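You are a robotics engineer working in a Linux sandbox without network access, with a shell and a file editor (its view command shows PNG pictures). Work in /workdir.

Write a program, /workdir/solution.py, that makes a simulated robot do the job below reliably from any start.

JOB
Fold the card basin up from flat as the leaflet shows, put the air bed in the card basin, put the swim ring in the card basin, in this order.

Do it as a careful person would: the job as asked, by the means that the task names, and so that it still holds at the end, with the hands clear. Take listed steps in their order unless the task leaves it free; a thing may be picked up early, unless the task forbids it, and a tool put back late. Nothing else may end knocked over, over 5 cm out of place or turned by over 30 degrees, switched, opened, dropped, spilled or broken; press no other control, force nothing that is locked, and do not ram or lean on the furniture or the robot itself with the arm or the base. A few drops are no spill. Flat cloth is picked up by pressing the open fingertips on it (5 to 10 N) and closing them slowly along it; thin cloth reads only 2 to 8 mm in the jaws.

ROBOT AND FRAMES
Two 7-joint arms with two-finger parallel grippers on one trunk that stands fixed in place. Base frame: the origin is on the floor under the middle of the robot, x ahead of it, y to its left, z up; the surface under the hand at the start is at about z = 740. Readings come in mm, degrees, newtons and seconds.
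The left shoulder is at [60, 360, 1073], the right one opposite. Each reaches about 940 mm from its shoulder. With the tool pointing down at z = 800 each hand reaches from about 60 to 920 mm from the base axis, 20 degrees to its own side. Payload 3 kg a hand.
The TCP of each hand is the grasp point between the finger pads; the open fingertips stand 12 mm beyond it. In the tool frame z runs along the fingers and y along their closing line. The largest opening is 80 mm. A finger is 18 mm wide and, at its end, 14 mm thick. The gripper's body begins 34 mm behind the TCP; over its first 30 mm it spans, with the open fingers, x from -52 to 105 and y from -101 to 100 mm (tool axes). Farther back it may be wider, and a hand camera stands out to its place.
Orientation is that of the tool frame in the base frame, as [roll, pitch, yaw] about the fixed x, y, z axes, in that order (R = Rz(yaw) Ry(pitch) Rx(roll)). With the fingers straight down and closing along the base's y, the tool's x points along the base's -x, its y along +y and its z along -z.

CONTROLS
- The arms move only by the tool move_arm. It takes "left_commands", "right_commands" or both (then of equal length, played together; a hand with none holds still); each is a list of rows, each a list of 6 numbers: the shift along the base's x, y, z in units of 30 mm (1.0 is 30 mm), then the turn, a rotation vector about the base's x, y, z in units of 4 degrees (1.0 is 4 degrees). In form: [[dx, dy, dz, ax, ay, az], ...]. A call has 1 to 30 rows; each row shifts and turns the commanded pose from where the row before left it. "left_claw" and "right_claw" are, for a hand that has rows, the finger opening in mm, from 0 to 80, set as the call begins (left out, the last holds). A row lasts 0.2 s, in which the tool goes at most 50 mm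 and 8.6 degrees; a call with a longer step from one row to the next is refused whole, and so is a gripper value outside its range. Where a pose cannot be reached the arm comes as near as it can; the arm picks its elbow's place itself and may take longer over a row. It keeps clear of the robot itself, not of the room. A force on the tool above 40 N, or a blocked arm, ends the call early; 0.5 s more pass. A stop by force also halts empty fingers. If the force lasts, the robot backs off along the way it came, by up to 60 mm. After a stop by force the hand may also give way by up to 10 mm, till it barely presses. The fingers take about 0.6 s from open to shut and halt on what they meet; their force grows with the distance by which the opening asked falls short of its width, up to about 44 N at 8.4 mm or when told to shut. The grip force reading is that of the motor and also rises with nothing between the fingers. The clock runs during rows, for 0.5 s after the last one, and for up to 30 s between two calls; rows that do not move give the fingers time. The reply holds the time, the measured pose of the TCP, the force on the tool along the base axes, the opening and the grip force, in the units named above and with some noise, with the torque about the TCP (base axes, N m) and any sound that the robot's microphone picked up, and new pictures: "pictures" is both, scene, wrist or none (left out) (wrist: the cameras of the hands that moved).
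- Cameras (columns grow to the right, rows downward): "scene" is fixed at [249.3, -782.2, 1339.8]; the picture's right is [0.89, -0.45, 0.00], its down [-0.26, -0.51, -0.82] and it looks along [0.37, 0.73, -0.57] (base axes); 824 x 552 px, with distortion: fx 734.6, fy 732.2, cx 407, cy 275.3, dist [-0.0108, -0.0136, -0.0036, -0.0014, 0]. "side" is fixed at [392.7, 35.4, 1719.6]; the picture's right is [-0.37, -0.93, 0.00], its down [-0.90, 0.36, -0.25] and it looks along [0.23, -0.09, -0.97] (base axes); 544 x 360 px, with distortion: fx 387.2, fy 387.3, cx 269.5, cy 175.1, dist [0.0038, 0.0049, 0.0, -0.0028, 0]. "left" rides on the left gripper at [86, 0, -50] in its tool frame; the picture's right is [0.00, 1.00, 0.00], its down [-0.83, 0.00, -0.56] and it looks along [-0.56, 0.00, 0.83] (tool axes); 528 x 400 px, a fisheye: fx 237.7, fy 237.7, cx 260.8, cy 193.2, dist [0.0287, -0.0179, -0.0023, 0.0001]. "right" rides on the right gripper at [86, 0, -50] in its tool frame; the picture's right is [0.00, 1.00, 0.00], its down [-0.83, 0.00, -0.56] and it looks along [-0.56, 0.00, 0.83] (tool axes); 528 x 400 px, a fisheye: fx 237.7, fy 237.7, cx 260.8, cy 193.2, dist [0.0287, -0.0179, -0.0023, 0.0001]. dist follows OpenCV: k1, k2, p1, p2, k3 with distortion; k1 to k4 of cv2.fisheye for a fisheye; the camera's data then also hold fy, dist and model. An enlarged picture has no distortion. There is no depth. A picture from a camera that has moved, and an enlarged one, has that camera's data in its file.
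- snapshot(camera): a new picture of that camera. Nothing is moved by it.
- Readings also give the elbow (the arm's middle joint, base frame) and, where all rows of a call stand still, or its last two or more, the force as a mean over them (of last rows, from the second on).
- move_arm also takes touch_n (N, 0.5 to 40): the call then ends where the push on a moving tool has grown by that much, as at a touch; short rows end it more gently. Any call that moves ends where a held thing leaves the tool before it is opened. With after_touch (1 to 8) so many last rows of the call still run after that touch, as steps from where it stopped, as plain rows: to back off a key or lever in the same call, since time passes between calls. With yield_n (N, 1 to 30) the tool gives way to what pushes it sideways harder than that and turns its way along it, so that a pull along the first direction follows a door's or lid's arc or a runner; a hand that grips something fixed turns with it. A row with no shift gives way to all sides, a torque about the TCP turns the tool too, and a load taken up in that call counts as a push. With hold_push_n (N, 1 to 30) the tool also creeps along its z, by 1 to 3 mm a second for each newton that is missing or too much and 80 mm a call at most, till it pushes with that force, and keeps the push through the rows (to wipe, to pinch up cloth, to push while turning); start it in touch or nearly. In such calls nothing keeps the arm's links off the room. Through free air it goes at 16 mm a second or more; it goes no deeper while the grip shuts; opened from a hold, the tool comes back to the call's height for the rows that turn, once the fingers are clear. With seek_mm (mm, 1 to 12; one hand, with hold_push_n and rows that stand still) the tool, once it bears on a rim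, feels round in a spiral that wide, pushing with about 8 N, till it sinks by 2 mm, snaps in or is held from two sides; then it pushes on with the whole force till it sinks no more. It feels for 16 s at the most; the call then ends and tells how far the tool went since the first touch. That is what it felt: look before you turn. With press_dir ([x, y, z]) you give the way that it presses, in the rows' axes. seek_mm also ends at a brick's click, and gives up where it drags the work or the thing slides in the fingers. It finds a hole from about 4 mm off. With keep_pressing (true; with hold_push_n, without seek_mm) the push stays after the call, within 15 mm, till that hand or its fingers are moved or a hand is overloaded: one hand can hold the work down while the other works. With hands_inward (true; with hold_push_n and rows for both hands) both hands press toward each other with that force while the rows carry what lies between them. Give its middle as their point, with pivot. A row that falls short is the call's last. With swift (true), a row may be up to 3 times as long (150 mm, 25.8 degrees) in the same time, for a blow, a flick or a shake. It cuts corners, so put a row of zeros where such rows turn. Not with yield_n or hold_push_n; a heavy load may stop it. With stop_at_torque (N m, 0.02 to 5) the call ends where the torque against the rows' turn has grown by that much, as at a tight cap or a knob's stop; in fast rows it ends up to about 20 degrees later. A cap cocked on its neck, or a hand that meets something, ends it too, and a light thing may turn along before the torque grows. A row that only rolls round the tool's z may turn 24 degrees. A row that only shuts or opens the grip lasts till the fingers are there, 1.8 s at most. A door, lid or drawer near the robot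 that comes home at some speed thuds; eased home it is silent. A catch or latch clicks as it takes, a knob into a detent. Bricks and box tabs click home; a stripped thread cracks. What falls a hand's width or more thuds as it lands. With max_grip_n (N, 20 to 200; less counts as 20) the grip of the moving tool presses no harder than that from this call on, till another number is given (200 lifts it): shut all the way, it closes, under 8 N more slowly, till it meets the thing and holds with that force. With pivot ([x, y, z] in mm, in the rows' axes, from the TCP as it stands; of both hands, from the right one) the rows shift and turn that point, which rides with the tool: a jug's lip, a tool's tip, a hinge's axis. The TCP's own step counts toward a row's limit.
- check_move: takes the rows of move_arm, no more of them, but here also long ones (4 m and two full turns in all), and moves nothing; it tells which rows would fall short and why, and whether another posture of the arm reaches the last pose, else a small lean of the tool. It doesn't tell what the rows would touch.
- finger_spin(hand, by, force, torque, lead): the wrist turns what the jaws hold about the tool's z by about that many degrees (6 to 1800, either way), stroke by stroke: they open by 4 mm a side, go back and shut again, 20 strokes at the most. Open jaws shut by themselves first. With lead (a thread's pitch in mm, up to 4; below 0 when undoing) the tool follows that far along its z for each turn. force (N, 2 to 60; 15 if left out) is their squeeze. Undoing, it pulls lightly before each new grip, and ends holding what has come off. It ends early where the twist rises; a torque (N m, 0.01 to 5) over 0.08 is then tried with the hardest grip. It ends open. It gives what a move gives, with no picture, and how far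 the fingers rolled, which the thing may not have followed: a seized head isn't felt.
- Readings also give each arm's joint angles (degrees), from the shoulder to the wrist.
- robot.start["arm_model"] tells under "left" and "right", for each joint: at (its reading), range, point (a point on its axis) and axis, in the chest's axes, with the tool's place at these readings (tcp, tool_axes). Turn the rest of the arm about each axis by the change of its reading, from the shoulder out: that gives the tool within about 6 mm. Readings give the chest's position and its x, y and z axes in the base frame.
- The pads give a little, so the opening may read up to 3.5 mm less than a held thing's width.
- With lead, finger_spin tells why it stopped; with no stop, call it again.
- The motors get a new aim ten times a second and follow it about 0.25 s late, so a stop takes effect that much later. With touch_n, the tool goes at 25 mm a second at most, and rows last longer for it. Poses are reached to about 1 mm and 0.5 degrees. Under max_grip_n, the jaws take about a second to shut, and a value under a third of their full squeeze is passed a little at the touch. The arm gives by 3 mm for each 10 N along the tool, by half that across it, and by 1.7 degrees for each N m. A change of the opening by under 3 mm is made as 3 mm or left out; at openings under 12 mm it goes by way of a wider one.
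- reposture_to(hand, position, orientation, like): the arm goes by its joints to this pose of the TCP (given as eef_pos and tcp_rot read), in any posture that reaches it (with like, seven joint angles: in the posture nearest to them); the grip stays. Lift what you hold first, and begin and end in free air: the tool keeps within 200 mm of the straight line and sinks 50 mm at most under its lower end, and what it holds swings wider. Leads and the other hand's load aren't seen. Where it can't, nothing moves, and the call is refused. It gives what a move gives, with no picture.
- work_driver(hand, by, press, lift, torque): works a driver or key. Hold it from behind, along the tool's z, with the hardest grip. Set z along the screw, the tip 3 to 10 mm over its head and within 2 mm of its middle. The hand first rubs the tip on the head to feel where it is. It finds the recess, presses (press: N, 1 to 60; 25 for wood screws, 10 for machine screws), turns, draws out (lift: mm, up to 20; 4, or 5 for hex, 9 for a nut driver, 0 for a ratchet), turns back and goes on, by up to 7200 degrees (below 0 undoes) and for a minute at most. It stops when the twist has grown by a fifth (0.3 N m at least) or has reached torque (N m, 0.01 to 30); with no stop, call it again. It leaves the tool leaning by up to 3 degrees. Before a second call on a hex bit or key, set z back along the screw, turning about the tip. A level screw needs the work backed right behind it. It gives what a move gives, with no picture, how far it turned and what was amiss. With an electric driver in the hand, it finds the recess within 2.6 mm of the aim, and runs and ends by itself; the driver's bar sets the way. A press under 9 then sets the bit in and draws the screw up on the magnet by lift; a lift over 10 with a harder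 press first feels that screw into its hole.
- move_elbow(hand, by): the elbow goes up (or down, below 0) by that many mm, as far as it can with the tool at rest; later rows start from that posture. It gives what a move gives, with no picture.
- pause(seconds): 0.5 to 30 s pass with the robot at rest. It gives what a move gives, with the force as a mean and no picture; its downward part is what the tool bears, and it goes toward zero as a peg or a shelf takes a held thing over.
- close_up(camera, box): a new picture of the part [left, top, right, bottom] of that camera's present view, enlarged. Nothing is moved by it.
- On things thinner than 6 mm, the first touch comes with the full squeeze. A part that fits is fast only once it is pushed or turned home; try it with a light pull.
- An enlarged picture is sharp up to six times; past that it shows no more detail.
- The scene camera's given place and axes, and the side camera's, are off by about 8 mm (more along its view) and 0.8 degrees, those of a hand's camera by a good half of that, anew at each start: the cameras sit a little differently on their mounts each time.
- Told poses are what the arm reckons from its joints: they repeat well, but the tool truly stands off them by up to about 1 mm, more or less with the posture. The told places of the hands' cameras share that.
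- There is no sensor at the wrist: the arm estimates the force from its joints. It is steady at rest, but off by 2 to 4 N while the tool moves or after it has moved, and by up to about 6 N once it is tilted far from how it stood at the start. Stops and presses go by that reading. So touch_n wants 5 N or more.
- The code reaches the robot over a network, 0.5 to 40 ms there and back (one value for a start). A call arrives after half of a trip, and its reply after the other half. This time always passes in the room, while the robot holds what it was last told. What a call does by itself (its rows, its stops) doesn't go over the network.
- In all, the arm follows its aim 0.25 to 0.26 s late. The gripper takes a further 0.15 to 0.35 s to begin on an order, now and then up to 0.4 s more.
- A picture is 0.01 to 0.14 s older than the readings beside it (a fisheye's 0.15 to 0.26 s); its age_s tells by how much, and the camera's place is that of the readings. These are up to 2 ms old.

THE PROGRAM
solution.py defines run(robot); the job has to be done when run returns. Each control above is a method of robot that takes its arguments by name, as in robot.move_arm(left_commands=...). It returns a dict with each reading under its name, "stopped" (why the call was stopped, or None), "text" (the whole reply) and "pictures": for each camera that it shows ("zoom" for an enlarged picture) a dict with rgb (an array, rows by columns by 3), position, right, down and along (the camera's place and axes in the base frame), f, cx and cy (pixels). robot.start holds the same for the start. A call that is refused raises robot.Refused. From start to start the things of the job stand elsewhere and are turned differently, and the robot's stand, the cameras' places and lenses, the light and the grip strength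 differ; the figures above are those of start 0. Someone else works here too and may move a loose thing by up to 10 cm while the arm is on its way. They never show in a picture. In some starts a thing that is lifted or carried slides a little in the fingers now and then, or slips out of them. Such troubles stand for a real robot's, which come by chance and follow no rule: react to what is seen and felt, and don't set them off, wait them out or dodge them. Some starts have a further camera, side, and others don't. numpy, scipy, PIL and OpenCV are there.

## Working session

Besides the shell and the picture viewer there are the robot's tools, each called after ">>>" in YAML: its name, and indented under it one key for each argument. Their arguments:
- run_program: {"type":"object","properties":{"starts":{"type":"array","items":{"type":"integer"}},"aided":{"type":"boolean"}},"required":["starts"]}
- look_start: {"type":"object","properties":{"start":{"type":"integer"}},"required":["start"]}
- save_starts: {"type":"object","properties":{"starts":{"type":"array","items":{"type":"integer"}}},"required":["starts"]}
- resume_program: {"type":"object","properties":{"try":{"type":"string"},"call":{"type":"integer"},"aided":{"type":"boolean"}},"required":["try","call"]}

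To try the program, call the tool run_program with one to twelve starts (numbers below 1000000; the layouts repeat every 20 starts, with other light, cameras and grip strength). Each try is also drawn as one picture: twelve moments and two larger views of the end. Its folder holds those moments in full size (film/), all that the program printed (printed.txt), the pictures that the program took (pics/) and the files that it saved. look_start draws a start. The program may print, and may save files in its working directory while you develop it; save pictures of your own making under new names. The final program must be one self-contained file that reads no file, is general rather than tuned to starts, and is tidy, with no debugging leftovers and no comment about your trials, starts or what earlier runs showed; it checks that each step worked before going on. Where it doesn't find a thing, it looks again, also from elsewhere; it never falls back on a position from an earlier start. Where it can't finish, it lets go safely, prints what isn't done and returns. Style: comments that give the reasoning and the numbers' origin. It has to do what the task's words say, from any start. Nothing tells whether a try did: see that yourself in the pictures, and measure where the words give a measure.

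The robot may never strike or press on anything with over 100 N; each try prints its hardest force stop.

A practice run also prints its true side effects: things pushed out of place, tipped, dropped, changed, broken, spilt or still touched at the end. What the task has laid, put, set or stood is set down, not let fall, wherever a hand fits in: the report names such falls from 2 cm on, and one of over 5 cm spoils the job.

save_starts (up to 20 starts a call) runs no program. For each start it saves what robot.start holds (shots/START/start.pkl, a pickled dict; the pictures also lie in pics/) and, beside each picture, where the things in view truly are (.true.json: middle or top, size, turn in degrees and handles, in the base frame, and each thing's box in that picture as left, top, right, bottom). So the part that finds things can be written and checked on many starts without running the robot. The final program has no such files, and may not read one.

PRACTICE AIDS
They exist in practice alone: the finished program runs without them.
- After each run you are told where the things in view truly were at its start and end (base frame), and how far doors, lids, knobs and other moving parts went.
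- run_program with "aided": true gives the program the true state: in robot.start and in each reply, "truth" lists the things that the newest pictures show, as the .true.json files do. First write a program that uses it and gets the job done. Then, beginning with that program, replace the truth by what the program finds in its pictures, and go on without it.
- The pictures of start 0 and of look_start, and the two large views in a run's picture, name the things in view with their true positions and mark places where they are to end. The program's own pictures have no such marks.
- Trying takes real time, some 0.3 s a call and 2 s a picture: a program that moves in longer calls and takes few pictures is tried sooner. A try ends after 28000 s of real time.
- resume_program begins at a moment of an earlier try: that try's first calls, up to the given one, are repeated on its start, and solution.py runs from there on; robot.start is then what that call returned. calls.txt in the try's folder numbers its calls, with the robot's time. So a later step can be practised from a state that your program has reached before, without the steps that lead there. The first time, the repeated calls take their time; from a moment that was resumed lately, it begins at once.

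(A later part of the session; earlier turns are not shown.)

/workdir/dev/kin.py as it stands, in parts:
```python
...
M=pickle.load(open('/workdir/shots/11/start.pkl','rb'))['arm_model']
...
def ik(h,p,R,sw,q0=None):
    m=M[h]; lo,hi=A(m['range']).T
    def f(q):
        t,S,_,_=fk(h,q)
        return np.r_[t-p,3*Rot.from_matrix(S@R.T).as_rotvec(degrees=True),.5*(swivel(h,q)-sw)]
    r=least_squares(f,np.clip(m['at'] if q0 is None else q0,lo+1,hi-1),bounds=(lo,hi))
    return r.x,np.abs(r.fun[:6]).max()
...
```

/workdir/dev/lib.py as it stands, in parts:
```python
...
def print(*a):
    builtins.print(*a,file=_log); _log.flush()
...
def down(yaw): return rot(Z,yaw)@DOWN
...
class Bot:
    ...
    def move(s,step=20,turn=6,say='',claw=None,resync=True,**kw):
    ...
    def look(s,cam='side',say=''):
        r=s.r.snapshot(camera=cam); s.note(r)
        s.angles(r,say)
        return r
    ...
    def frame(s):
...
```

>>> resume_program:
  try: "runs/054_start11"
  call: 181
  aided: true

```text
start 11: the program ran to its end; ended at 332 s after 24 calls; force stops 0; side effects: none; picture: runs/056_start11/film.png
truly, at the start (base frame, mm): card basin middle [484.0, 42.0, 741.0], turned -94.0 degrees; air bed middle [462.0, -224.0, 749.0], turned -39.0 degrees; card basin top [488.0, 42.0, 742.0], turned -94.0 degrees; swim ring middle [461.0, 389.0, 749.0], turned -113.0 degrees; card basin right back ear middle [566.0, -92.0, 741.0], turned to 0.0 degrees (shut 90.0, open 0.0); card basin leaflet middle [730.0, 42.0, 873.0], turned -107.0 degrees; card basin right inner wall middle [473.0, -133.0, 741.0], turned to 0.0 degrees (shut 90.0, open 0.0); card basin right wall top middle [474.0, -108.0, 741.0], turned to 0.0 degrees (shut 90.0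, open 0.0); card basin right outer wall middle [476.0, -82.0, 741.0], turned to 0.0 degrees (shut 90.0, open 0.0); card basin left inner wall middle [496.0, 218.0, 741.0], turned to 0.0 degrees (shut 90.0, open 0.0); card basin left wall top middle [494.0, 192.0, 741.0], turned to 0.0 degrees (shut 90.0, open 0.0); card basin back wall middle [576.0, 36.0, 741.0], turned to -0.0 degrees (shut 90.0, open 0.0); card basin left outer wall middle [493.0, 167.0, 741.0], turned to 0.0 degrees (shut 90.0, open 0.0); card basin left back ear middle [583.0, 165.0, 741.0], turned to 0.0 degrees (shut 90.0, open 0.0); card basin left front ear middle [403.0, 177.0, 741.0], turned to 0.0 degrees (shut 90.0, open 0.0); card basin right front ear middle [385.0, -80.0, 741.0], turned to 0.0 degrees (shut 90.0, open 0.0)
truly, at the end (base frame, mm): card basin middle [410.0, 17.0, 741.0], turned 90.0 degrees; air bed middle [462.0, -226.0, 749.0], turned -39.0 degrees; card basin top [406.0, 17.0, 742.0], turned 90.0 degrees; swim ring middle [461.0, 389.0, 749.0], turned -113.0 degrees; card basin right wall top middle [410.0, 115.0, 789.0], turned to 77.9 degrees (shut 90.0, open 0.0); card basin right inner wall middle [410.0, 113.0, 766.0], turned to 101.1 degrees (shut 90.0, open 0.0); card basin right outer wall middle [410.0, 118.0, 765.0], turned to 89.5 degrees (shut 90.0, open 0.0); card basin left back ear middle [371.0, -88.0, 764.0], turned to 78.2 degrees (shut 90.0, open 0.0); card basin right back ear middle [370.0, 115.0, 764.0], turned to 89.6 degrees (shut 90.0, open 0.0); card basin right front ear middle [449.0, 116.0, 765.0], turned to 89.6 degrees (shut 90.0, open 0.0); card basin back wall middle [341.0, 16.0, 765.0], turned to 87.9 degrees (shut 90.0, open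 0.0); card basin left outer wall middle [411.0, -108.0, 741.0], turned to 0.8 degrees (shut 90.0, open 0.0); card basin left front ear middle [452.0, -88.0, 765.0], turned to 76.5 degrees (shut 90.0, open 0.0); card basin left wall top middle [411.0, -134.0, 742.0], turned to 0.8 degrees (shut 90.0, open 0.0); card basin front wall middle [480.0, 17.0, 765.0], turned to 86.0 degrees (shut 90.0, open 0.0); card basin left inner wall middle [412.0, -159.0, 743.0], turned to 0.4 degrees (shut 90.0, open 0.0)
truly, parts that move: card basin right back ear turns from 90 (shut) to 0 (open) degrees: 0 at the start, 0 to 90 on the way, 89.6 at the end; card basin right inner wall turns from 90 (shut) to 0 (open) degrees: 0 at the start, 0 to 106.2 on the way, 101.1 at the end; card basin right wall top turns from 90 (shut) to 0 (open) degrees: 0 at the start, 0 to 77.9 on the way, 77.9 at the end; card basin right outer wall turns from 90 (shut) to 0 (open) degrees: 0 at the start, 0 to 90.5 on the way, 89.5 at the end; card basin left inner wall turns from 90 (shut) to 0 (open) degrees: 0 at the start, 0 to 0.4 on the way, 0.4 at the end; card basin left wall top turns from 90 (shut) to 0 (open) degrees: 0 at the start, 0 to 0.8 on the way, 0.8 at the end; card basin back wall turns from 90 (shut) to 0 (open) degrees: -0 at the start, -0 to 87.9 on the way, 87.9 at the end; card basin left outer wall turns from 90 (shut) to 0 (open) degrees: 0 at the start, 0 to 0.9 on the way, 0.8 at the end
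```

```bash
cd /workdir; NOS=1 ./pl 300
```

```text
  [410, 18, 741] yaw 90 bw=88 fw=86 lbe=78 lfe=77 rbe=90 rfe=90 riw=105 row=90 rwt=74
[318.9] over l: p(410,116,822) F(0,-1,0) w24 
  [('inner wall', 104.9), ('outer wall', 89.5), ('wall top', 73.5)] [409.6, 115.6, 822.5] 24.2
[320.6] near l: p(409,116,762) F(0,0,1) w24 
  [('inner wall', 104.9), ('outer wall', 89.5), ('wall top', 73.5)] [409.3, 115.7, 762.4] 24.2
[321.8] press 6 l: p(410,116,758) F(-1,-1,1) w24 
  [('inner wall', 104.9), ('outer wall', 89.5), ('wall top', 73.5)] [409.5, 116.3, 758.3] 24.2
[323] press 4 l: p(409,116,757) F(0,0,2) w24 
  [('inner wall', 104.9), ('outer wall', 89.5), ('wall top', 73.5)] [409.2, 116, 756.9] 24.2
[324.2] press 2 l: p(409,116,756) e(0,0,2) F(-1,1,6) w24 
  [('inner wall', 104.7), ('outer wall', 89.6), ('wall top', 73.7)] [409.3, 115.9, 756.4] 24.2
[325.4] press 0 l: p(410,116,756) e(0,-1,4) F(-1,2,12) w24 
  [('inner wall', 105.0), ('outer wall', 90.1), ('wall top', 73.4)] [409.6, 115.6, 756.1] 24.2
[326.8] w14 l: p(410,115,756) e(0,-1,4) F(-2,2,11) w14 
  [('inner wall', 105.5), ('outer wall', 90.5), ('wall top', 72.8)] [409.6, 115.3, 756.1] 14.3
[327.9] w9 l: p(410,116,756) e(0,0,4) F(-1,1,10) w9 
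  [('inner wall', 104.6), ('outer wall', 90.1), ('wall top', 73.7)] [409.6, 115.8, 755.9] 8.8
[328.9] w0 l: p(410,115,756) e(0,-1,4) F(-2,1,11) w6 
  [('inner wall', 106.2), ('outer wall', 89.9), ('wall top', 74.1)] [409.6, 115.3, 756.1] 6.4
[330.9] open l: p(410,116,756) e(0,-1,4) F(0,0,0) w24 
  [('inner wall', 101.1), ('outer wall', 89.5), ('wall top', 77.9)] [409.6, 115.5, 756.1] 24.2
[332.3] up l: p(409,116,832) F(0,0,0) w24 
  [('inner wall', 101.1), ('outer wall', 89.5), ('wall top', 77.9)] [409.3, 116.4, 832.3] 24.2
  [410, 17, 741] yaw 90 bw=88 fw=86 lbe=78 lfe=76 rbe=90 rfe=90 riw=101 row=90 rwt=78
```

```bash
cd /workdir; cat > solution.py <<'E'
import sys; sys.path.insert(0,'/workdir/dev')
from steps import *
def run(robot):
    b=Bot(robot)
    try: go(b)
    except Abort: b.look('scene','ABORT')
def go(b):
    b.look('side'); h='left'
    def m(say,**k):
        try: b.move(say=say,**k)
        except Abort: pass
        r=b.r.snapshot(camera='side')
        print('   ',[ (t['name'][17:],t['now']) for t in sorted(r['truth'],key=lambda t:t['name']) if 'now' in t and 'right' in t['name'] and 'wall' in t['name']], b.last['left_eef_pos'],b.last['left_gripper_width'])
    P,Q,yaw=b.frame()
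    p=P(0,98.5,12)
    m('over',left=[(p+70*Z,down(yaw))],claw=24)
    m('near',left=[(p+8*Z,None)],step=10)
    m(f'press',left=[(p+0*Z,None,8)])
    m(f'w0',left=[b.cmd[h]+(1,)],claw=0)
    m('open',left=[b.cmd[h]+(3,)],claw=10)
    m('again',left=[(p-1*Z,None,3)])
    m('again',left=[(p-2*Z,None,3)])
    m('open',left=[b.cmd[h]+(3,)],claw=24)
    m('up',left=[(p+80*Z,None)])
    b.r.pause(seconds=20); m('up',left=[(p+90*Z,None)])
    print(b.last.keys())
E

```

```text
(no output)
```

>>> resume_program:
  try: "runs/054_start11"
  call: 181
  aided: true

```text
start 11: the program ran to its end; ended at 353 s after 22 calls; force stops 0; side effects: none; picture: runs/057_start11/film.png
truly, at the start (base frame, mm): card basin middle [484.0, 42.0, 741.0], turned -94.0 degrees; air bed middle [462.0, -224.0, 749.0], turned -39.0 degrees; card basin top [488.0, 42.0, 742.0], turned -94.0 degrees; swim ring middle [461.0, 389.0, 749.0], turned -113.0 degrees; card basin right back ear middle [566.0, -92.0, 741.0], turned to 0.0 degrees (shut 90.0, open 0.0); card basin leaflet middle [730.0, 42.0, 873.0], turned -107.0 degrees; card basin right inner wall middle [473.0, -133.0, 741.0], turned to 0.0 degrees (shut 90.0, open 0.0); card basin right wall top middle [474.0, -108.0, 741.0], turned to 0.0 degrees (shut 90.0, open 0.0); card basin right outer wall middle [476.0, -82.0, 741.0], turned to 0.0 degrees (shut 90.0, open 0.0); card basin left inner wall middle [496.0, 218.0, 741.0], turned to 0.0 degrees (shut 90.0, open 0.0); card basin left wall top middle [494.0, 192.0, 741.0], turned to 0.0 degrees (shut 90.0, open 0.0); card basin back wall middle [576.0, 36.0, 741.0], turned to -0.0 degrees (shut 90.0, open 0.0); card basin left outer wall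 middle [493.0, 167.0, 741.0], turned to 0.0 degrees (shut 90.0, open 0.0); card basin left back ear middle [583.0, 165.0, 741.0], turned to 0.0 degrees (shut 90.0, open 0.0); card basin left front ear middle [403.0, 177.0, 741.0], turned to 0.0 degrees (shut 90.0, open 0.0); card basin right front ear middle [385.0, -80.0, 741.0], turned to 0.0 degrees (shut 90.0, open 0.0)
truly, at the end (base frame, mm): card basin middle [410.0, 17.0, 741.0], turned 90.0 degrees; air bed middle [462.0, -226.0, 749.0], turned -39.0 degrees; card basin top [406.0, 17.0, 742.0], turned 90.0 degrees; swim ring middle [461.0, 389.0, 749.0], turned -113.0 degrees; card basin right wall top middle [409.0, 116.0, 789.0], turned to 73.6 degrees (shut 90.0, open 0.0); card basin left back ear middle [371.0, -88.0, 764.0], turned to 78.2 degrees (shut 90.0, open 0.0); card basin right inner wall middle [409.0, 113.0, 766.0], turned to 104.8 degrees (shut 90.0, open 0.0); card basin right outer wall middle [409.0, 118.0, 765.0], turned to 89.5 degrees (shut 90.0, open 0.0); card basin right front ear middle [449.0, 116.0, 765.0], turned to 89.6 degrees (shut 90.0, open 0.0); card basin right back ear middle [370.0, 115.0, 764.0], turned to 89.6 degrees (shut 90.0, open 0.0); card basin back wall middle [341.0, 16.0, 765.0], turned to 87.9 degrees (shut 90.0, open 0.0); card basin left outer wall middle [411.0, -108.0, 741.0], turned to 0.7 degrees (shut 90.0, open 0.0); card basin left front ear middle [452.0, -88.0, 765.0], turned to 76.5 degrees (shut 90.0, open 0.0); card basin left wall top middle [411.0, -133.0, 742.0], turned to 0.8 degrees (shut 90.0, open 0.0); card basin front wall middle [480.0, 17.0, 765.0], turned to 86.0 degrees (shut 90.0, open 0.0); card basin left inner wall middle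 [412.0, -159.0, 742.0], turned to 0.4 degrees (shut 90.0, open 0.0)
truly, parts that move: card basin right back ear turns from 90 (shut) to 0 (open) degrees: 0 at the start, 0 to 89.7 on the way, 89.6 at the end; card basin right inner wall turns from 90 (shut) to 0 (open) degrees: 0 at the start, 0 to 105.8 on the way, 104.8 at the end; card basin right wall top turns from 90 (shut) to 0 (open) degrees: 0 at the start, 0 to 74.5 on the way, 73.6 at the end; card basin right outer wall turns from 90 (shut) to 0 (open) degrees: 0 at the start, 0 to 90.1 on the way, 89.5 at the end; card basin left inner wall turns from 90 (shut) to 0 (open) degrees: 0 at the start, 0 to 0.4 on the way, 0.4 at the end; card basin left wall top turns from 90 (shut) to 0 (open) degrees: 0 at the start, 0 to 0.8 on the way, 0.8 at the end; card basin back wall turns from 90 (shut) to 0 (open) degrees: -0 at the start, -0 to 87.9 on the way, 87.9 at the end; card basin left outer wall turns from 90 (shut) to 0 (open) degrees: 0 at the start, 0 to 0.9 on the way, 0.7 at the end
```

```bash
cd /workdir; NOS=1 ./pl 900
```

```text
  [410, 18, 741] yaw 90 bw=88 fw=86 lbe=78 lfe=77 rbe=90 rfe=90 riw=105 row=90 rwt=74
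[318.9] over l: p(409,116,822) F(0,-1,-1) w24 
  [('inner wall', 104.9), ('outer wall', 89.5), ('wall top', 73.5)] [409.2, 116, 822.3] 24.2
[320.8] near l: p(410,116,760) F(0,-1,0) w24 
  [('inner wall', 104.9), ('outer wall', 89.5), ('wall top', 73.5)] [409.5, 116, 759.6] 24.2
[323] press l: p(410,116,756) e(0,0,4) F(-2,2,12) w24 
  [('inner wall', 105.0), ('outer wall', 90.1), ('wall top', 73.5)] [409.8, 116, 756.2] 24.2
[324.4] w0 l: p(410,116,756) e(0,-1,4) F(-2,1,12) w6 
  [('inner wall', 105.8), ('outer wall', 89.7), ('wall top', 74.5)] [410, 115.6, 756.1] 6.4
[326] open l: p(410,116,756) e(0,0,4) F(0,0,1) w10 
  [('inner wall', 105.0), ('outer wall', 89.5), ('wall top', 73.6)] [410, 115.8, 756.2] 10.3
[327.2] again l: p(410,116,756) e(0,-1,5) F(0,0,14) w10 
  [('inner wall', 104.4), ('outer wall', 89.6), ('wall top', 74.1)] [409.9, 115.6, 756.2] 10.3
[328.4] again l: p(410,116,756) e(0,-1,6) F(0,1,17) w10 
  [('inner wall', 104.3), ('outer wall', 89.6), ('wall top', 74.2)] [409.9, 115.5, 756.2] 10.3
[330.5] open l: p(410,116,756) e(0,-1,6) F(1,-1,1) w24 
  [('inner wall', 104.8), ('outer wall', 89.5), ('wall top', 73.6)] [409.9, 115.5, 756.2] 24.2
[332.1] up l: p(409,116,832) F(0,0,-1) w24 
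  [('inner wall', 104.8), ('outer wall', 89.5), ('wall top', 73.6)] [409.3, 116.5, 832.3] 24.2
[353.4] up l: p(409,116,842) F(-1,0,0) w24 
  [('inner wall', 104.8), ('outer wall', 89.5), ('wall top', 73.6)] [409.2, 116.2, 842.1] 24.2
dict_keys(['stopped', 'text', 't', 'left_eef_pos', 'left_tcp_rot', 'left_contact_force', 'left_torque', 'left_gripper_width', 'left_grip_force', 'left_joint angles', 'left_elbow', 'right_eef_pos', 'right_tcp_rot', 'right_contact_force', 'right_torque', 'right_gripper_width', 'right_grip_force', 'right_joint angles', 'right_elbow', "left joints allow a turn about the tool's z of", 'chest position', 'chest axes', 'truth', 'pictures'])
```

```bash
cd /workdir; cat > solution.py <<'E'
import sys; sys.path.insert(0,'/workdir/dev')
from steps import *
def run(robot):
    b=Bot(robot)
    try: go(b)
    except Abort: b.look('scene','ABORT')
def go(b):
    b.look('side'); h='left'
    def m(say,**k):
        try: b.move(say=say,**k)
        except Abort: pass
        r=b.r.snapshot(camera='side')
        print('   ',[ t['now'] for t in sorted(r['truth'],key=lambda t:t['name']) if 'now' in t and 'right' in t['name'] and 'wall' in t['name']], b.last['left_eef_pos'],b.last['left_gripper_width'])
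    P,Q,yaw=b.frame()
    p=P(0,104,12)
    m('over',left=[(p+70*Z,down(yaw))],claw=30)
    m('near',left=[(p+8*Z,None)],step=10)
    m(f'press',left=[(p+0*Z,None,8)])
    for w in (21,18,15,12): m(f'w{w}',left=[b.cmd[h]+(2,)],claw=w)
    m('again',left=[(p-2*Z,None,3)])
    m('open',left=[b.cmd[h]+(3,)],claw=30)
    m('again',left=[(p-1*Z,None,3)])
    m('up',left=[(p+80*Z,None)])
    b.r.pause(seconds=20); m('up',left=[(p+90*Z,None)])
E

```

```text
(no output)
```

>>> resume_program:
  try: "runs/054_start11"
  call: 181
  aided: true

```text
start 11: the program ran to its end; ended at 355 s after 26 calls; force stops 0; side effects: none; picture: runs/058_start11/film.png
truly, at the start (base frame, mm): card basin middle [484.0, 42.0, 741.0], turned -94.0 degrees; air bed middle [462.0, -224.0, 749.0], turned -39.0 degrees; card basin top [488.0, 42.0, 742.0], turned -94.0 degrees; swim ring middle [461.0, 389.0, 749.0], turned -113.0 degrees; card basin right back ear middle [566.0, -92.0, 741.0], turned to 0.0 degrees (shut 90.0, open 0.0); card basin leaflet middle [730.0, 42.0, 873.0], turned -107.0 degrees; card basin right inner wall middle [473.0, -133.0, 741.0], turned to 0.0 degrees (shut 90.0, open 0.0); card basin right wall top middle [474.0, -108.0, 741.0], turned to 0.0 degrees (shut 90.0, open 0.0); card basin right outer wall middle [476.0, -82.0, 741.0], turned to 0.0 degrees (shut 90.0, open 0.0); card basin left inner wall middle [496.0, 218.0, 741.0], turned to 0.0 degrees (shut 90.0, open 0.0); card basin left wall top middle [494.0, 192.0, 741.0], turned to 0.0 degrees (shut 90.0, open 0.0); card basin back wall middle [576.0, 36.0, 741.0], turned to -0.0 degrees (shut 90.0, open 0.0); card basin left outer wall middle [493.0, 167.0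, 741.0], turned to 0.0 degrees (shut 90.0, open 0.0); card basin left back ear middle [583.0, 165.0, 741.0], turned to 0.0 degrees (shut 90.0, open 0.0); card basin left front ear middle [403.0, 177.0, 741.0], turned to 0.0 degrees (shut 90.0, open 0.0); card basin right front ear middle [385.0, -80.0, 741.0], turned to 0.0 degrees (shut 90.0, open 0.0)
truly, at the end (base frame, mm): card basin middle [409.0, 20.0, 741.0], turned 90.0 degrees; air bed middle [462.0, -226.0, 749.0], turned -39.0 degrees; card basin top [405.0, 20.0, 742.0], turned 90.0 degrees; swim ring middle [461.0, 389.0, 749.0], turned -113.0 degrees; card basin right wall top middle [409.0, 119.0, 789.0], turned to 73.8 degrees (shut 90.0, open 0.0); card basin left back ear middle [370.0, -84.0, 764.0], turned to 78.4 degrees (shut 90.0, open 0.0); card basin right inner wall middle [409.0, 116.0, 766.0], turned to 104.4 degrees (shut 90.0, open 0.0); card basin right outer wall middle [409.0, 121.0, 765.0], turned to 89.5 degrees (shut 90.0, open 0.0); card basin right front ear middle [449.0, 119.0, 765.0], turned to 89.6 degrees (shut 90.0, open 0.0); card basin right back ear middle [370.0, 119.0, 764.0], turned to 89.6 degrees (shut 90.0, open 0.0); card basin back wall middle [340.0, 20.0, 765.0], turned to 87.8 degrees (shut 90.0, open 0.0); card basin left outer wall middle [410.0, -104.0, 741.0], turned to 0.6 degrees (shut 90.0, open 0.0); card basin left front ear middle [450.0, -85.0, 765.0], turned to 76.7 degrees (shut 90.0, open 0.0); card basin left wall top middle [410.0, -130.0, 742.0], turned to 0.8 degrees (shut 90.0, open 0.0); card basin left inner wall middle [410.0, -155.0, 742.0], turned to 0.4 degrees (shut 90.0, open 0.0); card basin front wall middle [480.0, 20.0,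 765.0], turned to 85.9 degrees (shut 90.0, open 0.0)
truly, parts that move: card basin right back ear turns from 90 (shut) to 0 (open) degrees: 0 at the start, 0 to 90 on the way, 89.6 at the end; card basin right inner wall turns from 90 (shut) to 0 (open) degrees: 0 at the start, 0 to 105.5 on the way, 104.4 at the end; card basin right wall top turns from 90 (shut) to 0 (open) degrees: 0 at the start, 0 to 74.3 on the way, 73.8 at the end; card basin right outer wall turns from 90 (shut) to 0 (open) degrees: 0 at the start, 0 to 90.6 on the way, 89.5 at the end; card basin left inner wall turns from 90 (shut) to 0 (open) degrees: 0 at the start, 0 to 0.4 on the way, 0.4 at the end; card basin left wall top turns from 90 (shut) to 0 (open) degrees: 0 at the start, 0 to 0.8 on the way, 0.8 at the end; card basin back wall turns from 90 (shut) to 0 (open) degrees: -0 at the start, -0 to 87.9 on the way, 87.8 at the end; card basin left outer wall turns from 90 (shut) to 0 (open) degrees: 0 at the start, 0 to 0.9 on the way, 0.6 at the end
```

```bash
cd /workdir; NOS=1 ./pl 900
```

```text
  [410, 18, 741] yaw 90 bw=88 fw=86 lbe=78 lfe=77 rbe=90 rfe=90 riw=105 row=90 rwt=74
[318.4] over l: p(410,122,822) F(0,-1,0) w30 
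  [104.9, 89.5, 73.5] [409.6, 121.7, 822] 30.4
[320.3] near l: p(410,122,760) F(-1,0,1) w30 
  [104.9, 89.5, 73.5] [409.6, 121.8, 759.7] 30.4
[322.5] press l: p(410,121,756) e(0,-1,4) F(-2,2,11) w30 
  [105.4, 90.4, 73] [409.7, 120.8, 756.2] 30.4
[323.9] w21 l: p(410,121,756) e(0,0,4) F(0,1,12) w21 
  [104.8, 89.9, 73.5] [409.8, 121.2, 756.2] 21.3
[325.4] w18 l: p(410,121,756) e(0,-1,4) F(0,0,11) w18 
  [104.7, 90.2, 73.5] [409.8, 120.8, 756.1] 18.5
[326.9] w15 l: p(410,120,756) e(0,-1,4) F(1,-1,10) w16 
  [105.4, 90.6, 73.1] [409.8, 120.4, 756.1] 16.1
[328.1] w12 l: p(410,120,756) e(1,-2,4) F(1,-2,10) w13 
  [105.5, 90.5, 73.1] [410, 120, 756.1] 13.0
[329.2] again l: p(410,120,756) e(1,-2,6) F(0,-2,15) w13 
  [105.4, 90.5, 73.2] [410, 120, 756.1] 13.0
[331.2] open l: p(410,120,756) e(0,-2,6) F(0,0,1) w30 
  [104.6, 89.5, 73.7] [409.9, 120.1, 756.3] 30.1
[332.4] again l: p(410,120,756) e(0,-1,5) F(-1,0,13) w30 
  [103.9, 89.5, 74.3] [409.9, 120.5, 756.2] 30.1
[334] up l: p(410,122,832) F(1,0,-1) w30 
  [104.4, 89.5, 73.8] [409.7, 121.6, 831.8] 30.1
[355.3] up l: p(410,121,842) F(1,-1,-1) w30 
  [104.4, 89.5, 73.8] [409.5, 121.4, 842] 30.1
```

```bash
cd /workdir; cat > solution.py <<'E'
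import sys; sys.path.insert(0,'/workdir/dev')
from steps import *
def run(robot):
    b=Bot(robot)
    try: go(b)
    except Abort: b.look('scene','ABORT')
def go(b):
    b.look('side'); h='left'
    def m(say,**k):
        try: b.move(say=say,**k)
        except Abort: pass
        r=b.r.snapshot(camera='side')
        a=[ t['now'] for t in sorted(r['truth'],key=lambda t:t['name']) if 'now' in t and 'right' in t['name'] and 'wall' in t['name']]
        c=lambda x: np.cos(np.radians(x))
        print('   ',a, round(101+47*c(a[1])+5*c(a[1]+a[2])+47.3*c(sum(a)),2) if len(a)==3 else '', b.last['left_eef_pos'][2],b.last['left_gripper_width'],b.last['left_grip_force'])
    P,Q,yaw=b.frame()
    p=P(0,98.5,12)
    m('over',left=[(p+70*Z,down(yaw))],claw=24)
    m('near',left=[(p+8*Z,None)],step=10)
    for w in (7.5,7,6.5,6,5.5,7,6.7): m(f'w{w}',left=[b.cmd[h]+(4,)],claw=w)
    m(f'press',left=[(p+0*Z,None,8)])
    m('again',left=[(p-3*Z,None,4)])
    m('open',left=[b.cmd[h]+(3,)],claw=24)
    m('up',left=[(p+80*Z,None)])
    b.r.pause(seconds=20); m('up',left=[(p+90*Z,None)])
E

```

```text
(no output)
```

>>> resume_program:
  try: "runs/054_start11"
  call: 181
  aided: true

```text
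start 11: the program ran to its end; ended at 365 s after 30 calls; force stops 0; side effects: none; picture: runs/059_start11/film.png
truly, at the start (base frame, mm): card basin middle [484.0, 42.0, 741.0], turned -94.0 degrees; air bed middle [462.0, -224.0, 749.0], turned -39.0 degrees; card basin top [488.0, 42.0, 742.0], turned -94.0 degrees; swim ring middle [461.0, 389.0, 749.0], turned -113.0 degrees; card basin right back ear middle [566.0, -92.0, 741.0], turned to 0.0 degrees (shut 90.0, open 0.0); card basin leaflet middle [730.0, 42.0, 873.0], turned -107.0 degrees; card basin right inner wall middle [473.0, -133.0, 741.0], turned to 0.0 degrees (shut 90.0, open 0.0); card basin right wall top middle [474.0, -108.0, 741.0], turned to 0.0 degrees (shut 90.0, open 0.0); card basin right outer wall middle [476.0, -82.0, 741.0], turned to 0.0 degrees (shut 90.0, open 0.0); card basin left inner wall middle [496.0, 218.0, 741.0], turned to 0.0 degrees (shut 90.0, open 0.0); card basin left wall top middle [494.0, 192.0, 741.0], turned to 0.0 degrees (shut 90.0, open 0.0); card basin back wall middle [576.0, 36.0, 741.0], turned to -0.0 degrees (shut 90.0, open 0.0); card basin left outer wall middle [493.0, 167.0, 741.0], turned to 0.0 degrees (shut 90.0, open 0.0); card basin left back ear middle [583.0, 165.0, 741.0], turned to 0.0 degrees (shut 90.0, open 0.0); card basin left front ear middle [403.0, 177.0, 741.0], turned to 0.0 degrees (shut 90.0, open 0.0); card basin right front ear middle [385.0, -80.0, 741.0], turned to 0.0 degrees (shut 90.0, open 0.0)
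truly, at the end (base frame, mm): card basin middle [410.0, 17.0, 741.0], turned 90.0 degrees; air bed middle [462.0, -226.0, 749.0], turned -39.0 degrees; card basin top [406.0, 17.0, 742.0], turned 90.0 degrees; swim ring middle [461.0, 389.0, 749.0], turned -113.0 degrees; card basin right wall top middle [409.0, 116.0, 788.0], turned to 89.0 degrees (shut 90.0, open 0.0); card basin left back ear middle [371.0, -87.0, 764.0], turned to 78.3 degrees (shut 90.0, open 0.0); card basin right inner wall middle [409.0, 114.0, 765.0], turned to 90.9 degrees (shut 90.0, open 0.0); card basin right outer wall middle [409.0, 119.0, 765.0], turned to 89.4 degrees (shut 90.0, open 0.0); card basin right front ear middle [449.0, 116.0, 765.0], turned to 89.6 degrees (shut 90.0, open 0.0); card basin right back ear middle [370.0, 116.0, 764.0], turned to 89.6 degrees (shut 90.0, open 0.0); card basin back wall middle [341.0, 17.0, 765.0], turned to 87.9 degrees (shut 90.0, open 0.0); card basin left outer wall middle [411.0, -107.0, 741.0], turned to 0.9 degrees (shut 90.0, open 0.0); card basin left front ear middle [451.0, -88.0, 765.0], turned to 76.6 degrees (shut 90.0, open 0.0); card basin left wall top middle [411.0, -133.0, 742.0], turned to 0.8 degrees (shut 90.0, open 0.0); card basin front wall middle [480.0, 18.0, 765.0], turned to 87.0 degrees (shut 90.0, open 0.0); card basin left inner wall middle [411.0, -158.0, 743.0], turned to 0.4 degrees (shut 90.0, open 0.0)
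truly, parts that move: card basin right back ear turns from 90 (shut) to 0 (open) degrees: 0 at the start, 0 to 89.6 on the way, 89.6 at the end; card basin right inner wall turns from 90 (shut) to 0 (open) degrees: 0 at the start, 0 to 104.9 on the way, 90.9 at the end; card basin right wall top turns from 90 (shut) to 0 (open) degrees: 0 at the start, 0 to 89.3 on the way, 89 at the end; card basin right outer wall turns from 90 (shut) to 0 (open) degrees: 0 at the start, 0 to 89.9 on the way, 89.4 at the end; card basin left inner wall turns from 90 (shut) to 0 (open) degrees: 0 at the start, 0 to 0.4 on the way, 0.4 at the end; card basin left wall top turns from 90 (shut) to 0 (open) degrees: 0 at the start, 0 to 0.8 on the way, 0.8 at the end; card basin back wall turns from 90 (shut) to 0 (open) degrees: -0 at the start, -0 to 87.9 on the way, 87.9 at the end; card basin left outer wall turns from 90 (shut) to 0 (open) degrees: 0 at the start, 0 to 0.9 on the way, 0.9 at the end
```

```bash
cd /workdir; NOS=1 ./pl 900
```

```text
  [410, 18, 741] yaw 90 bw=88 fw=86 lbe=78 lfe=77 rbe=90 rfe=90 riw=105 row=90 rwt=74
[318.9] over l: p(410,116,822) F(0,-1,0) w24 
  [104.9, 89.5, 73.5] 94.9 822.5 24.2 0.0
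[320.9] near l: p(410,116,760) F(0,-1,0) w24 
  [104.9, 89.5, 73.5] 94.9 759.9 24.2 0.0
[322.8] w7.5 l: p(410,116,760) F(0,-1,0) w7 
  [101.5, 89.6, 78.4] 96.02 759.9 6.8 0.7
[324.2] w7 l: p(410,116,760) F(0,-1,0) w7 
  [101.3, 89.6, 78.6] 96.02 759.9 6.8 0.8
[330.4] w6.5 l: p(410,116,760) F(0,-1,0) w7 
  [100.8, 89.6, 79.1] 96.01 759.9 6.8 0.9
[332.2] w6 l: p(410,116,760) F(0,-1,0) w6 
  [100.7, 89.6, 79.8] 96.5 759.9 6.4 29.1
[333.6] w5.5 l: p(410,116,760) F(0,-1,0) w6 
  [100.7, 89.6, 79.8] 96.5 759.9 6.4 29.0
[335.4] w7 l: p(410,116,760) F(0,-1,0) w7 
  [99, 89.5, 80.7] 95.82 759.9 6.8 1.1
[336.8] w6.7 l: p(410,116,760) F(0,-1,0) w7 
  [99, 89.5, 80.7] 95.82 759.9 6.8 0.8
[339] press l: p(410,116,755) e(0,0,3) F(-1,1,9) w7 heard: click, click
  [90.9, 89.5, 88.7] 95.67 755 7.3 1.1
[340.4] again l: p(410,116,755) e(0,0,6) F(-2,3,17) w8 
  [90.9, 89.9, 89.3] 96.17 754.8 7.7 3.1
[342.4] open l: p(410,116,755) e(0,0,6) F(0,0,1) w24 
  [90.9, 89.4, 89.1] 96 754.9 23.8 0.0
[344] up l: p(410,116,832) F(0,-1,0) w24 
  [90.9, 89.4, 89] 95.92 831.7 23.8 0.1
[365.3] up l: p(409,116,842) F(0,0,0) w24 
  [90.9, 89.4, 89] 95.92 842.1 23.8 0.1
```

```bash
cd /workdir; python3 - <<'P'
import pickle,cv2,numpy as np,json,glob
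ims=[]
for s in range(20):
    d=pickle.load(open(f'shots/{s}/start.pkl','rb'))
    a=d['pictures']['left']['rgb'][...,::-1].copy()
    a=cv2.resize(a,(316,240),interpolation=cv2.INTER_AREA); cv2.putText(a,str(s),(2,16),0,.6,(0,255,255),2); ims.append(a)
cv2.imwrite('tmp/v.png',np.vstack([np.hstack(ims[i:i+5]) for i in range(0,20,5)]))
for s in range(20):
    d=pickle.load(open(f'shots/{s}/start.pkl','rb'))
    T={}
    for f in glob.glob(f'shots/{s}/pics/*.true.json'):
        j=json.load(open(f))
        for t in (j if isinstance(j,list) else j['things']):
            if 'centre' in t and 'now' not in t: T[t['name']]=t
    o=[]
    for k,t in T.items():
        o.append(f"{k.replace('card basin','cb').replace('swim ','').replace('air ','')}({t['centre'][0]:.0f},{t['centre'][1]:.0f},{t['yaw']:.0f})")
    print(s,T['card basin']['size'],T['card basin']['foot_top_z'][0],' '.join(sorted(o)),'S' if 'side' in d['pictures'] else '')
P
```

```text
0 [201.0, 137.0, 2.0] 740.0 bed(637,-419,126) cb(687,-103,-135) ring(621,143,-82) S
1 [201.0, 137.0, 2.0] 740.0 bed(545,-416,168) cb(516,-136,108) ring(525,131,-93) S
2 [201.0, 137.0, 2.0] 740.0 bed(629,-306,-117) cb(615,-84,-155) ring(654,296,-113) S
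3 [201.0, 137.0, 2.0] 740.0 bed(601,-362,178) cb(568,-106,92) ring(513,273,-103) tower staircase(675,-550,-90) S
4 [201.0, 137.0, 2.0] 740.0 bed(629,-254,-47) cb(603,-6,-52) ring(662,351,-108) tower staircase(775,-500,-90) S
5 [201.0, 137.0, 2.0] 740.0 bed(564,-360,-71) cb(648,-113,-57) ring(587,233,-116) tower staircase(725,-550,-90) S
6 [201.0, 137.0, 2.0] 740.0 bed(515,-232,132) cb(556,53,92) ring(576,360,-67) S
7 [201.0, 137.0, 2.0] 740.0 bed(619,-314,54) cb(626,11,107) ring(615,313,-58) S
8 [201.0, 137.0, 2.0] 740.0 bed(667,-374,164) cb(586,-117,-82) ring(665,217,-96) S
9 [201.0, 137.0, 2.0] 740.0 bed(570,-267,-13) cb(642,93,-91) ring(638,349,-92) tower staircase(725,-500,-90) S
10 [201.0, 137.0, 2.0] 740.0 bed(577,-402,-116) cb(598,-95,-71) ring(535,185,-75) S
11 [201.0, 137.0, 2.0] 740.0 bed(462,-224,-39) cb leaflet(730,42,-107) cb(484,42,-94) ring(461,389,-113) S
12 [201.0, 137.0, 2.0] 740.0 bed(682,-455,-157) cb(646,-175,-115) ring(676,191,-54) tower staircase(775,-650,-90) S
13 [201.0, 137.0, 2.0] 740.0 bed(694,-391,180) cb(613,-105,44) ring(652,183,-121) S
14 [201.0, 137.0, 2.0] 740.0 bed(606,-420,-4) cb(587,-91,89) ring(623,167,-88) S
15 [201.0, 137.0, 2.0] 740.0 bed(524,-408,-74) cb(541,-100,-106) ring(545,237,-88) tower staircase(675,-600,-90) S
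16 [201.0, 137.0, 2.0] 740.0 bed(497,-294,-83) cb(576,-58,-84) ring(532,343,-87) tower staircase(675,-500,-90) S
17 [201.0, 137.0, 2.0] 740.0 bed(623,-210,155) cb(541,8,50) ring(571,335,-59) S
18 [201.0, 137.0, 2.0] 740.0 bed(566,-251,140) cb(506,-2,130) ring(532,357,-103) tower staircase(675,-450,-90) S
19 [201.0, 137.0, 2.0] 740.0 bed(640,-287,135) cb(572,-54,-71) ring(628,300,-109) tower staircase(725,-500,-90) S
```

View /workdir/tmp/v.png

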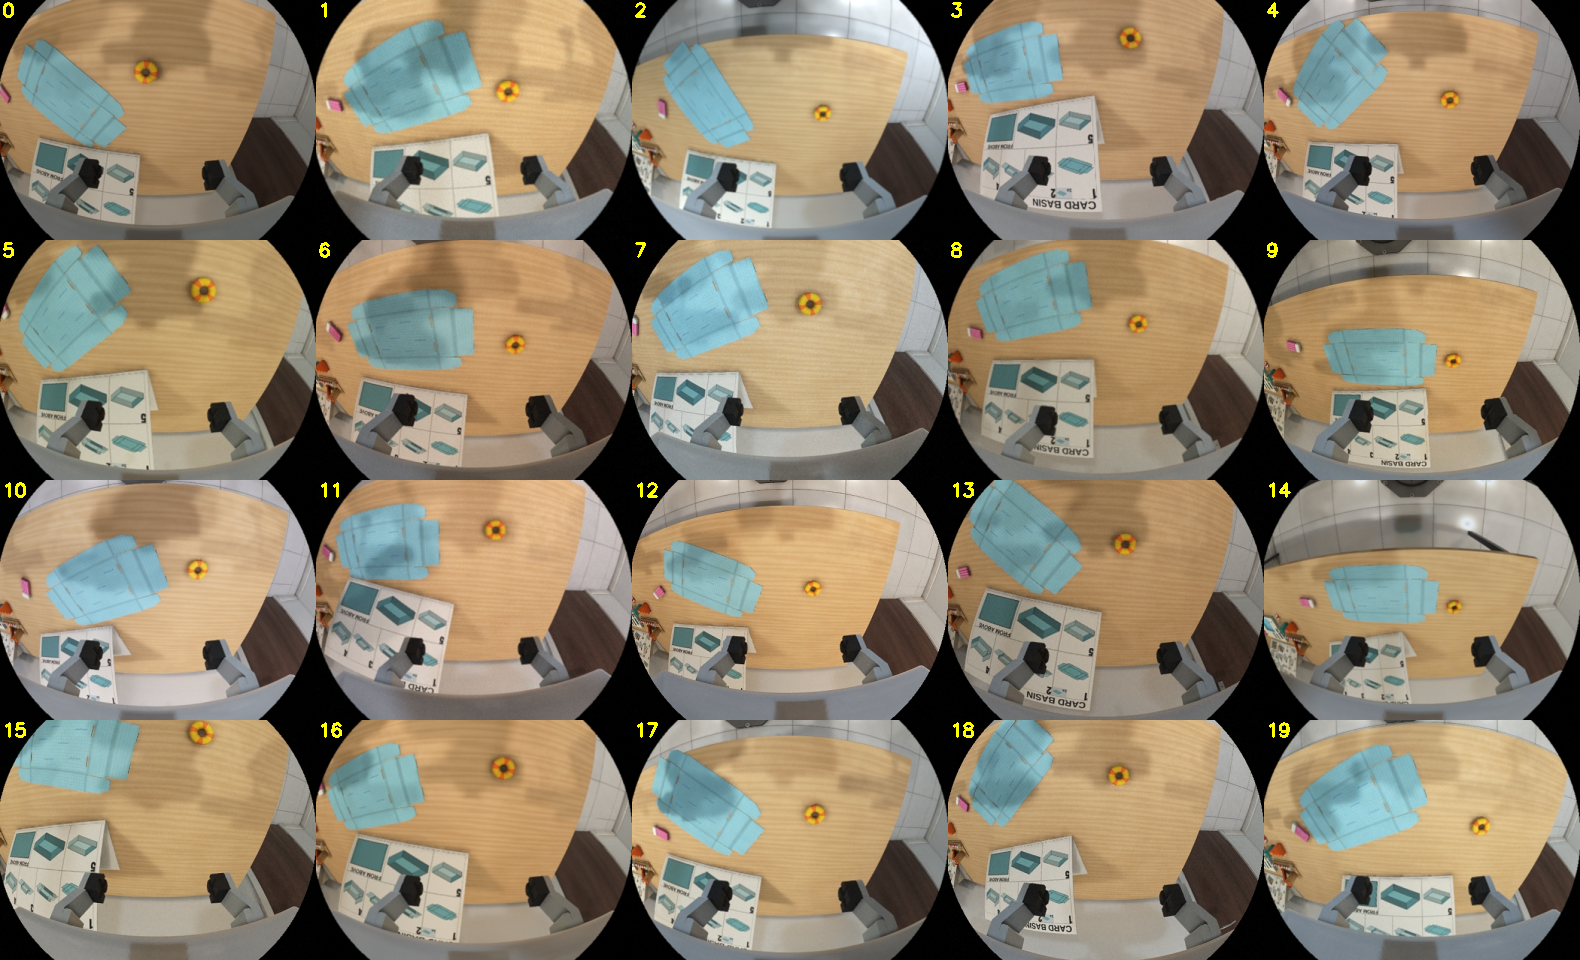

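```bash
cd /workdir; for r in 043 050 051 052 053; do echo "== $r"; sed -n '/^def go/,$p' runs/${r}_start11/solution.py; done; cut -c1-150 runs/053_start11/log.txt | sed -e 's/ [a-z]*=-\?[01]\b//g' -e 's/\[4[01].*tilt//' -e 's/ e(-\?[01],-\?[01],-\?[01])//g' | head -50
```

```text
== 043
def go(b):
    b.look('side')
    g=A([275+20+68.5,50])
    ready(b,'right',35); ready(b,'left',35)
    drag(b,g)
    ready(b,'right',35); ready(b,'left',35)
    long_wall(b,turn_to=g)
    ready(b,'right',35); b.look()
    long_wall(b,slide_to=(410,20))
    ready(b,'right'); ready(b,'left'); b.look(); b.look('scene')
== 050
def go(b):
    b.look('side')
    g=A([275+24+68.5,50])
    turn_round(b,*scoop(b,(450,520,1000)),g)
    ready(b,'right',35); b.look()
    C,c0,yaw,V=scoop(b,(480,220,900))
    C.O=C.O+A([410,20,740.])-c0+Z
    b.move(right=[C.grip(78,RG),C.grip(78,RG)+(2,)],step=8,say='slide'); b.look()
    ready(b,'left',50)
    C=sweep(b,'left',1)
    b.move(left=[C.grip(85)]); b.move(left=[C.grip(85)+(1,)],claw=0,say='grip far')
    b.move(right=[b.cmd['right']+(2,)],claw=30); b.move(right=[(b.cmd['right'][0]+60*Z,None)])
    b.look()
    C=sweep(b,'right',-1)
    b.move(left=[b.cmd['left']+(2,)],claw=30); b.move(left=[(b.cmd['left'][0]+60*Z,None)])
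    ready(b,'right'); ready(b,'left'); b.look(); b.look('scene')
== 051
def go(b):
    b.look('side')
    C=sweep(b,'left',1,dwell=5)
    let_go(b,'right'); ready(b,'right')
    take_wall(b,'left',1,84)
    C=sweep(b,'right',-1,dwell=10)
    let_go(b,'left'); b.look()
    for h in('left','right'):
        o=OTHER[h]
        for side in(-1,1):
            take_wall(b,o,side,80); ear(b,h,side); let_go(b,o)
    ready(b,'right'); ready(b,'left'); b.look(); b.look('scene')
== 052
def go(b):
    b.look('side')
    take_wall(b,'left',1,89); let_go(b,'left'); b.look()
    ready(b,'left',70,0)
    end_wall(b,'left')
== 053
def go(b):
    b.look('side')
    end_wall(b,'left')
       0 bw=80 fw=86 lbe=79 lfe=77 rbe=78 rfe=78
[269.5] take wall r: p(338,-57,775) F(0,0,0) w2 s43(146,-88,44) 
[271.2] tilt r: p(338,-64,780) F(0,0,0) w2 s44(148,-99,34) 
       10 bw=84 fw=86 lbe=78 lfe=77 low=9 rbe=78 rfe=78
[273.8] under l: p(409,195,800) F(-1,1,-1) w36 s81(152,-91,40) r: p(338,-63,780) F(0,0,0) w2 s44(148,-99,34) 
       10 bw=84 fw=86 lbe=78 lfe=77 low=9 rbe=78 rfe=78
[277.0] lower l: p(409,160,822) F(0,2,-1) w36 s78(152,-92,47) r: p(341,-57,776) F(-1,-2,1) w2 s44(145,-84,44) 
       0 bw=88 fw=83 lbe=78 lfe=77 rbe=85 rfe=80 riw=9 row=44 rwt=9
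[279.6] up l: p(410,100,838) F(-1,2,-1) w36 s74(147,-90,56) r: p(341,-57,776) F(0,0,0) w2 s44(145,-84,44) 
       0 bw=88 fw=81 lbe=78 lfe=77 rbe=90 rfe=90 riw=5 row=89 rwt=6
[281.8] over l: p(409,73,817) F(-1,0,2) w36 s75(143,-93,56) r: p(341,-57,776) F(-1,-1,-2) w2 s44(145,-84,44) 
       0 bw=88 fw=81 lbe=78 lfe=77 rbe=90 rfe=94 riw=13 row=90 rwt=58
[283.1] over l: p(409,70,805) F(0,0,3) w36 s72(141,-92,59) r: p(341,-57,776) F(0,0,-2) w2 s44(145,-84,44) 
       0 bw=88 fw=85 lbe=78 lfe=77 rbe=90 rfe=93 riw=11 row=90 rwt=87
[286.5] back l: p(409,196,819) F(-1,0,0) w36 s74(153,-91,55) r: p(341,-57,776) F(0,0,0) w2 s44(145,-84,44) 
       0 bw=88 fw=85 lbe=78 lfe=77 rbe=86 rfe=83 row=48 rwt=42
[289.1] in l: p(409,124,818) F(1,0,1) w36 s75(148,-93,56) r: p(341,-57,776) F(0,0,-1) w2 s44(145,-84,44) 
       0 bw=88 fw=83 lbe=78 lfe=77 rbe=89 rfe=89 riw=3 row=86 rwt=54
[290.9] in l: p(409,112,799) F(-2,0,2) w36 s71(144,-92,64) r: p(341,-57,776) F(0,1,-2) w2 s44(145,-84,44) 
       0 bw=88 fw=84 lbe=78 lfe=77 rbe=89 rfe=90 riw=9 row=87 rwt=88
[292.7] down l: p(409,114,782) F(0,-1,3) w36 s69(142,-92,65) r: p(341,-57,776) F(-1,1,-1) w2 s44(145,-84,44) 
       0 bw=88 fw=86 lbe=78 lfe=77 rbe=90 rfe=90 riw=34 row=89 rwt=101
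[294.5] down l: p(409,116,762) F(-1,-1,1) w36 s70(141,-95,64) r: p(341,-57,775) F(-1,1,-2) w2 s44(145,-84,44) 
       0 bw=88 fw=86 lbe=78 lfe=77 rbe=90 rfe=90 riw=58 row=89 rwt=101
[295.6] w26 l: p(409,115,762) F(-1,-3,1) w26 s70(141,-94,65) r: p(341,-56,776) F(0,3,-2) w2 s44(144,-84,44) 
       0 bw=88 fw=86 lbe=78 lfe=77 rbe=90 rfe=90 riw=62 row=89 rwt=100
[297.0] w16 l: p(408,114,762) e(-2,-2,0) F(-1,-6,1) w16 s70(141,-94,64) r: p(341,-56,776) F(0,6,-1) w2 s44(144,-84,44) 
       0 bw=88 fw=86 lbe=78 lfe=77 rbe=90 rfe=90 riw=75 row=89 rwt=91
[298.3] w8 l: p(408,116,762) F(1,-1,2) w8 s69(141,-94,65) r: p(341,-57,775) F(-1,1,-2) w2 s44(145,-84,44) stopped in row 1 (left ha
     ABORT  0 bw=88 fw=86 lbe=78 lfe=77 rbe=90 rfe=90 riw=104 row=90 rwt=74
```

```bash
cd /workdir; python3 - <<'P'
import sys; sys.path.insert(0,'dev')
import kin,numpy as np,pickle
from scipy.spatial.transform import Rotation as Rot
np.set_printoptions(precision=0,suppress=True,linewidth=200)
A=np.array
D=lambda y: Rot.from_euler('z',y,degrees=True).as_matrix()@np.diag([-1.,1,-1])
for h,s in(('left',1),('right',-1)):
  for sw,yaw in((35,-90*s),(50,-90*s),(70,0)):
    for x in (410,480,520):
        q,e=kin.ik(h,A([x,220*s,900.]),D(yaw),sw,A([-30,40,50,130,-60,40,-10.])); print(h,sw,yaw,x,q,round(e,1))
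print(kin.M['left']['range'])
for s in range(0,20,2):
    d=pickle.load(open(f'shots/{s}/start.pkl','rb')); print(s,d['chest position'],d['left_eef_pos'],d['right_eef_pos'],d['left_tcp_rot'],d['arm_model']['left']['point'][0])
print({k:(v if k!='rgb' else v.shape) for k,v in d['pictures']['left'].items()})
P
```

```text
left 35 -90 410 [-87.  36. 101. 156. -53.  46. -31.] 0.0
left 35 -90 480 [-73.  35.  88. 144. -51.  47. -36.] 0.0
left 35 -90 520 [-65.  35.  80. 137. -50.  48. -38.] 0.0
left 50 -90 410 [-83.  50.  97. 155. -65.  58. -24.] 0.0
left 50 -90 480 [-73.  50.  89. 143. -63.  59. -28.] 0.0
left 50 -90 520 [-67.  50.  85. 136. -63.  59. -31.] 0.0
left 70 0 410 [100. -70. -84. 153. -76.  75.  72.] 0.0
left 70 0 480 [-73.  69.  92. 141. -76.  75.  67.] 0.0
left 70 0 520 [-68.  70.  90. 134. -75.  76.  64.] 0.0
right 35 90 410 [-87.  36. 101. 156. -53.  46. -31.] 0.0
right 35 90 480 [-73.  35.  88. 144. -51.  47. -36.] 0.0
right 35 90 520 [-65.  35.  80. 137. -50.  48. -38.] 0.0
right 50 90 410 [-83.  50.  97. 155. -65.  57. -24.] 0.0
right 50 90 480 [-73.  50.  89. 143. -63.  58. -28.] 0.0
right 50 90 520 [-67.  50.  85. 136. -63.  59. -31.] 0.0
right 70 0 410 [100. -70. -84. 153. -76.  75.  72.] 0.0
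right 70 0 480 [-73.  69.  92. 142. -76.  75.  67.] 0.0
right 70 0 520 [-68.  69.  90. 134. -75.  75.  64.] 0.0
[[-164.0, 164.0], [-99.0, 99.0], [-164.0, 164.0], [6.0, 174.0], [-164.0, 164.0], [-33.0, 179.0], [-209.0, 119.0]]
0 [-0.0, 0.1, 1073.1] [617.6, 163.9, 1004.9] [522.7, -323.5, 1077.9] [180.0, 0.0, -179.9] [60.0, 360.0, 0.0]
2 [0.1, 0.1, 1073.2] [511.8, 191.1, 1058.0] [436.7, -283.7, 1000.6] [180.0, 0.0, -180.0] [60.0, 360.0, 0.0]
4 [0.1, 0.2, 1073.0] [567.7, 267.0, 1046.1] [608.7, -240.4, 997.9] [180.0, 0.0, 179.9] [60.0, 360.0, 0.0]
6 [-0.1, 0.0, 1072.9] [478.2, 250.2, 1015.0] [565.5, -168.4, 1061.2] [180.0, 0.1, 180.0] [60.0, 360.0, 0.0]
8 [-0.1, 0.1, 1073.1] [612.9, 122.7, 1073.3] [442.3, -284.7, 999.3] [-180.0, -0.1, 180.0] [60.0, 360.0, 0.0]
10 [0.0, -0.0, 1072.9] [479.6, 74.9, 1023.8] [525.4, -268.9, 1080.5] [180.0, 0.0, -179.9] [60.0, 360.0, 0.0]
12 [0.1, 0.0, 1073.2] [536.1, 116.3, 1072.0] [582.0, -359.2, 1034.4] [180.0, 0.0, -179.9] [60.0, 360.0, 0.0]
14 [-0.0, -0.1, 1073.1] [407.1, 53.9, 1069.4] [514.5, -366.5, 1063.6] [180.0, 0.0, 180.0] [60.0, 360.0, 0.0]
16 [-0.0, 0.1, 1073.2] [574.9, 274.4, 1033.2] [488.6, -270.3, 983.0] [180.0, 0.0, -179.9] [60.0, 360.0, 0.0]
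18 [-0.0, 0.1, 1073.1] [545.7, 318.4, 1079.5] [535.8, -193.8, 1027.7] [180.0, 0.0, -180.0] [60.0, 360.0, 0.0]
{'position': array([ 460.,  319., 1130.]), 'right': array([ 0.,  1., -0.]), 'down': array([ 1., -0.,  1.]), 'along': array([ 1., -0., -1.]), 'f': 237.7, 'cx': 260.8, 'cy': 193.2, 'fy': 237.7, 'dist': array([ 0., -0., -0.,  0.]), 'model': 'fisheye', 'age_s': 0.184, 'rgb': (400, 528, 3)}
```

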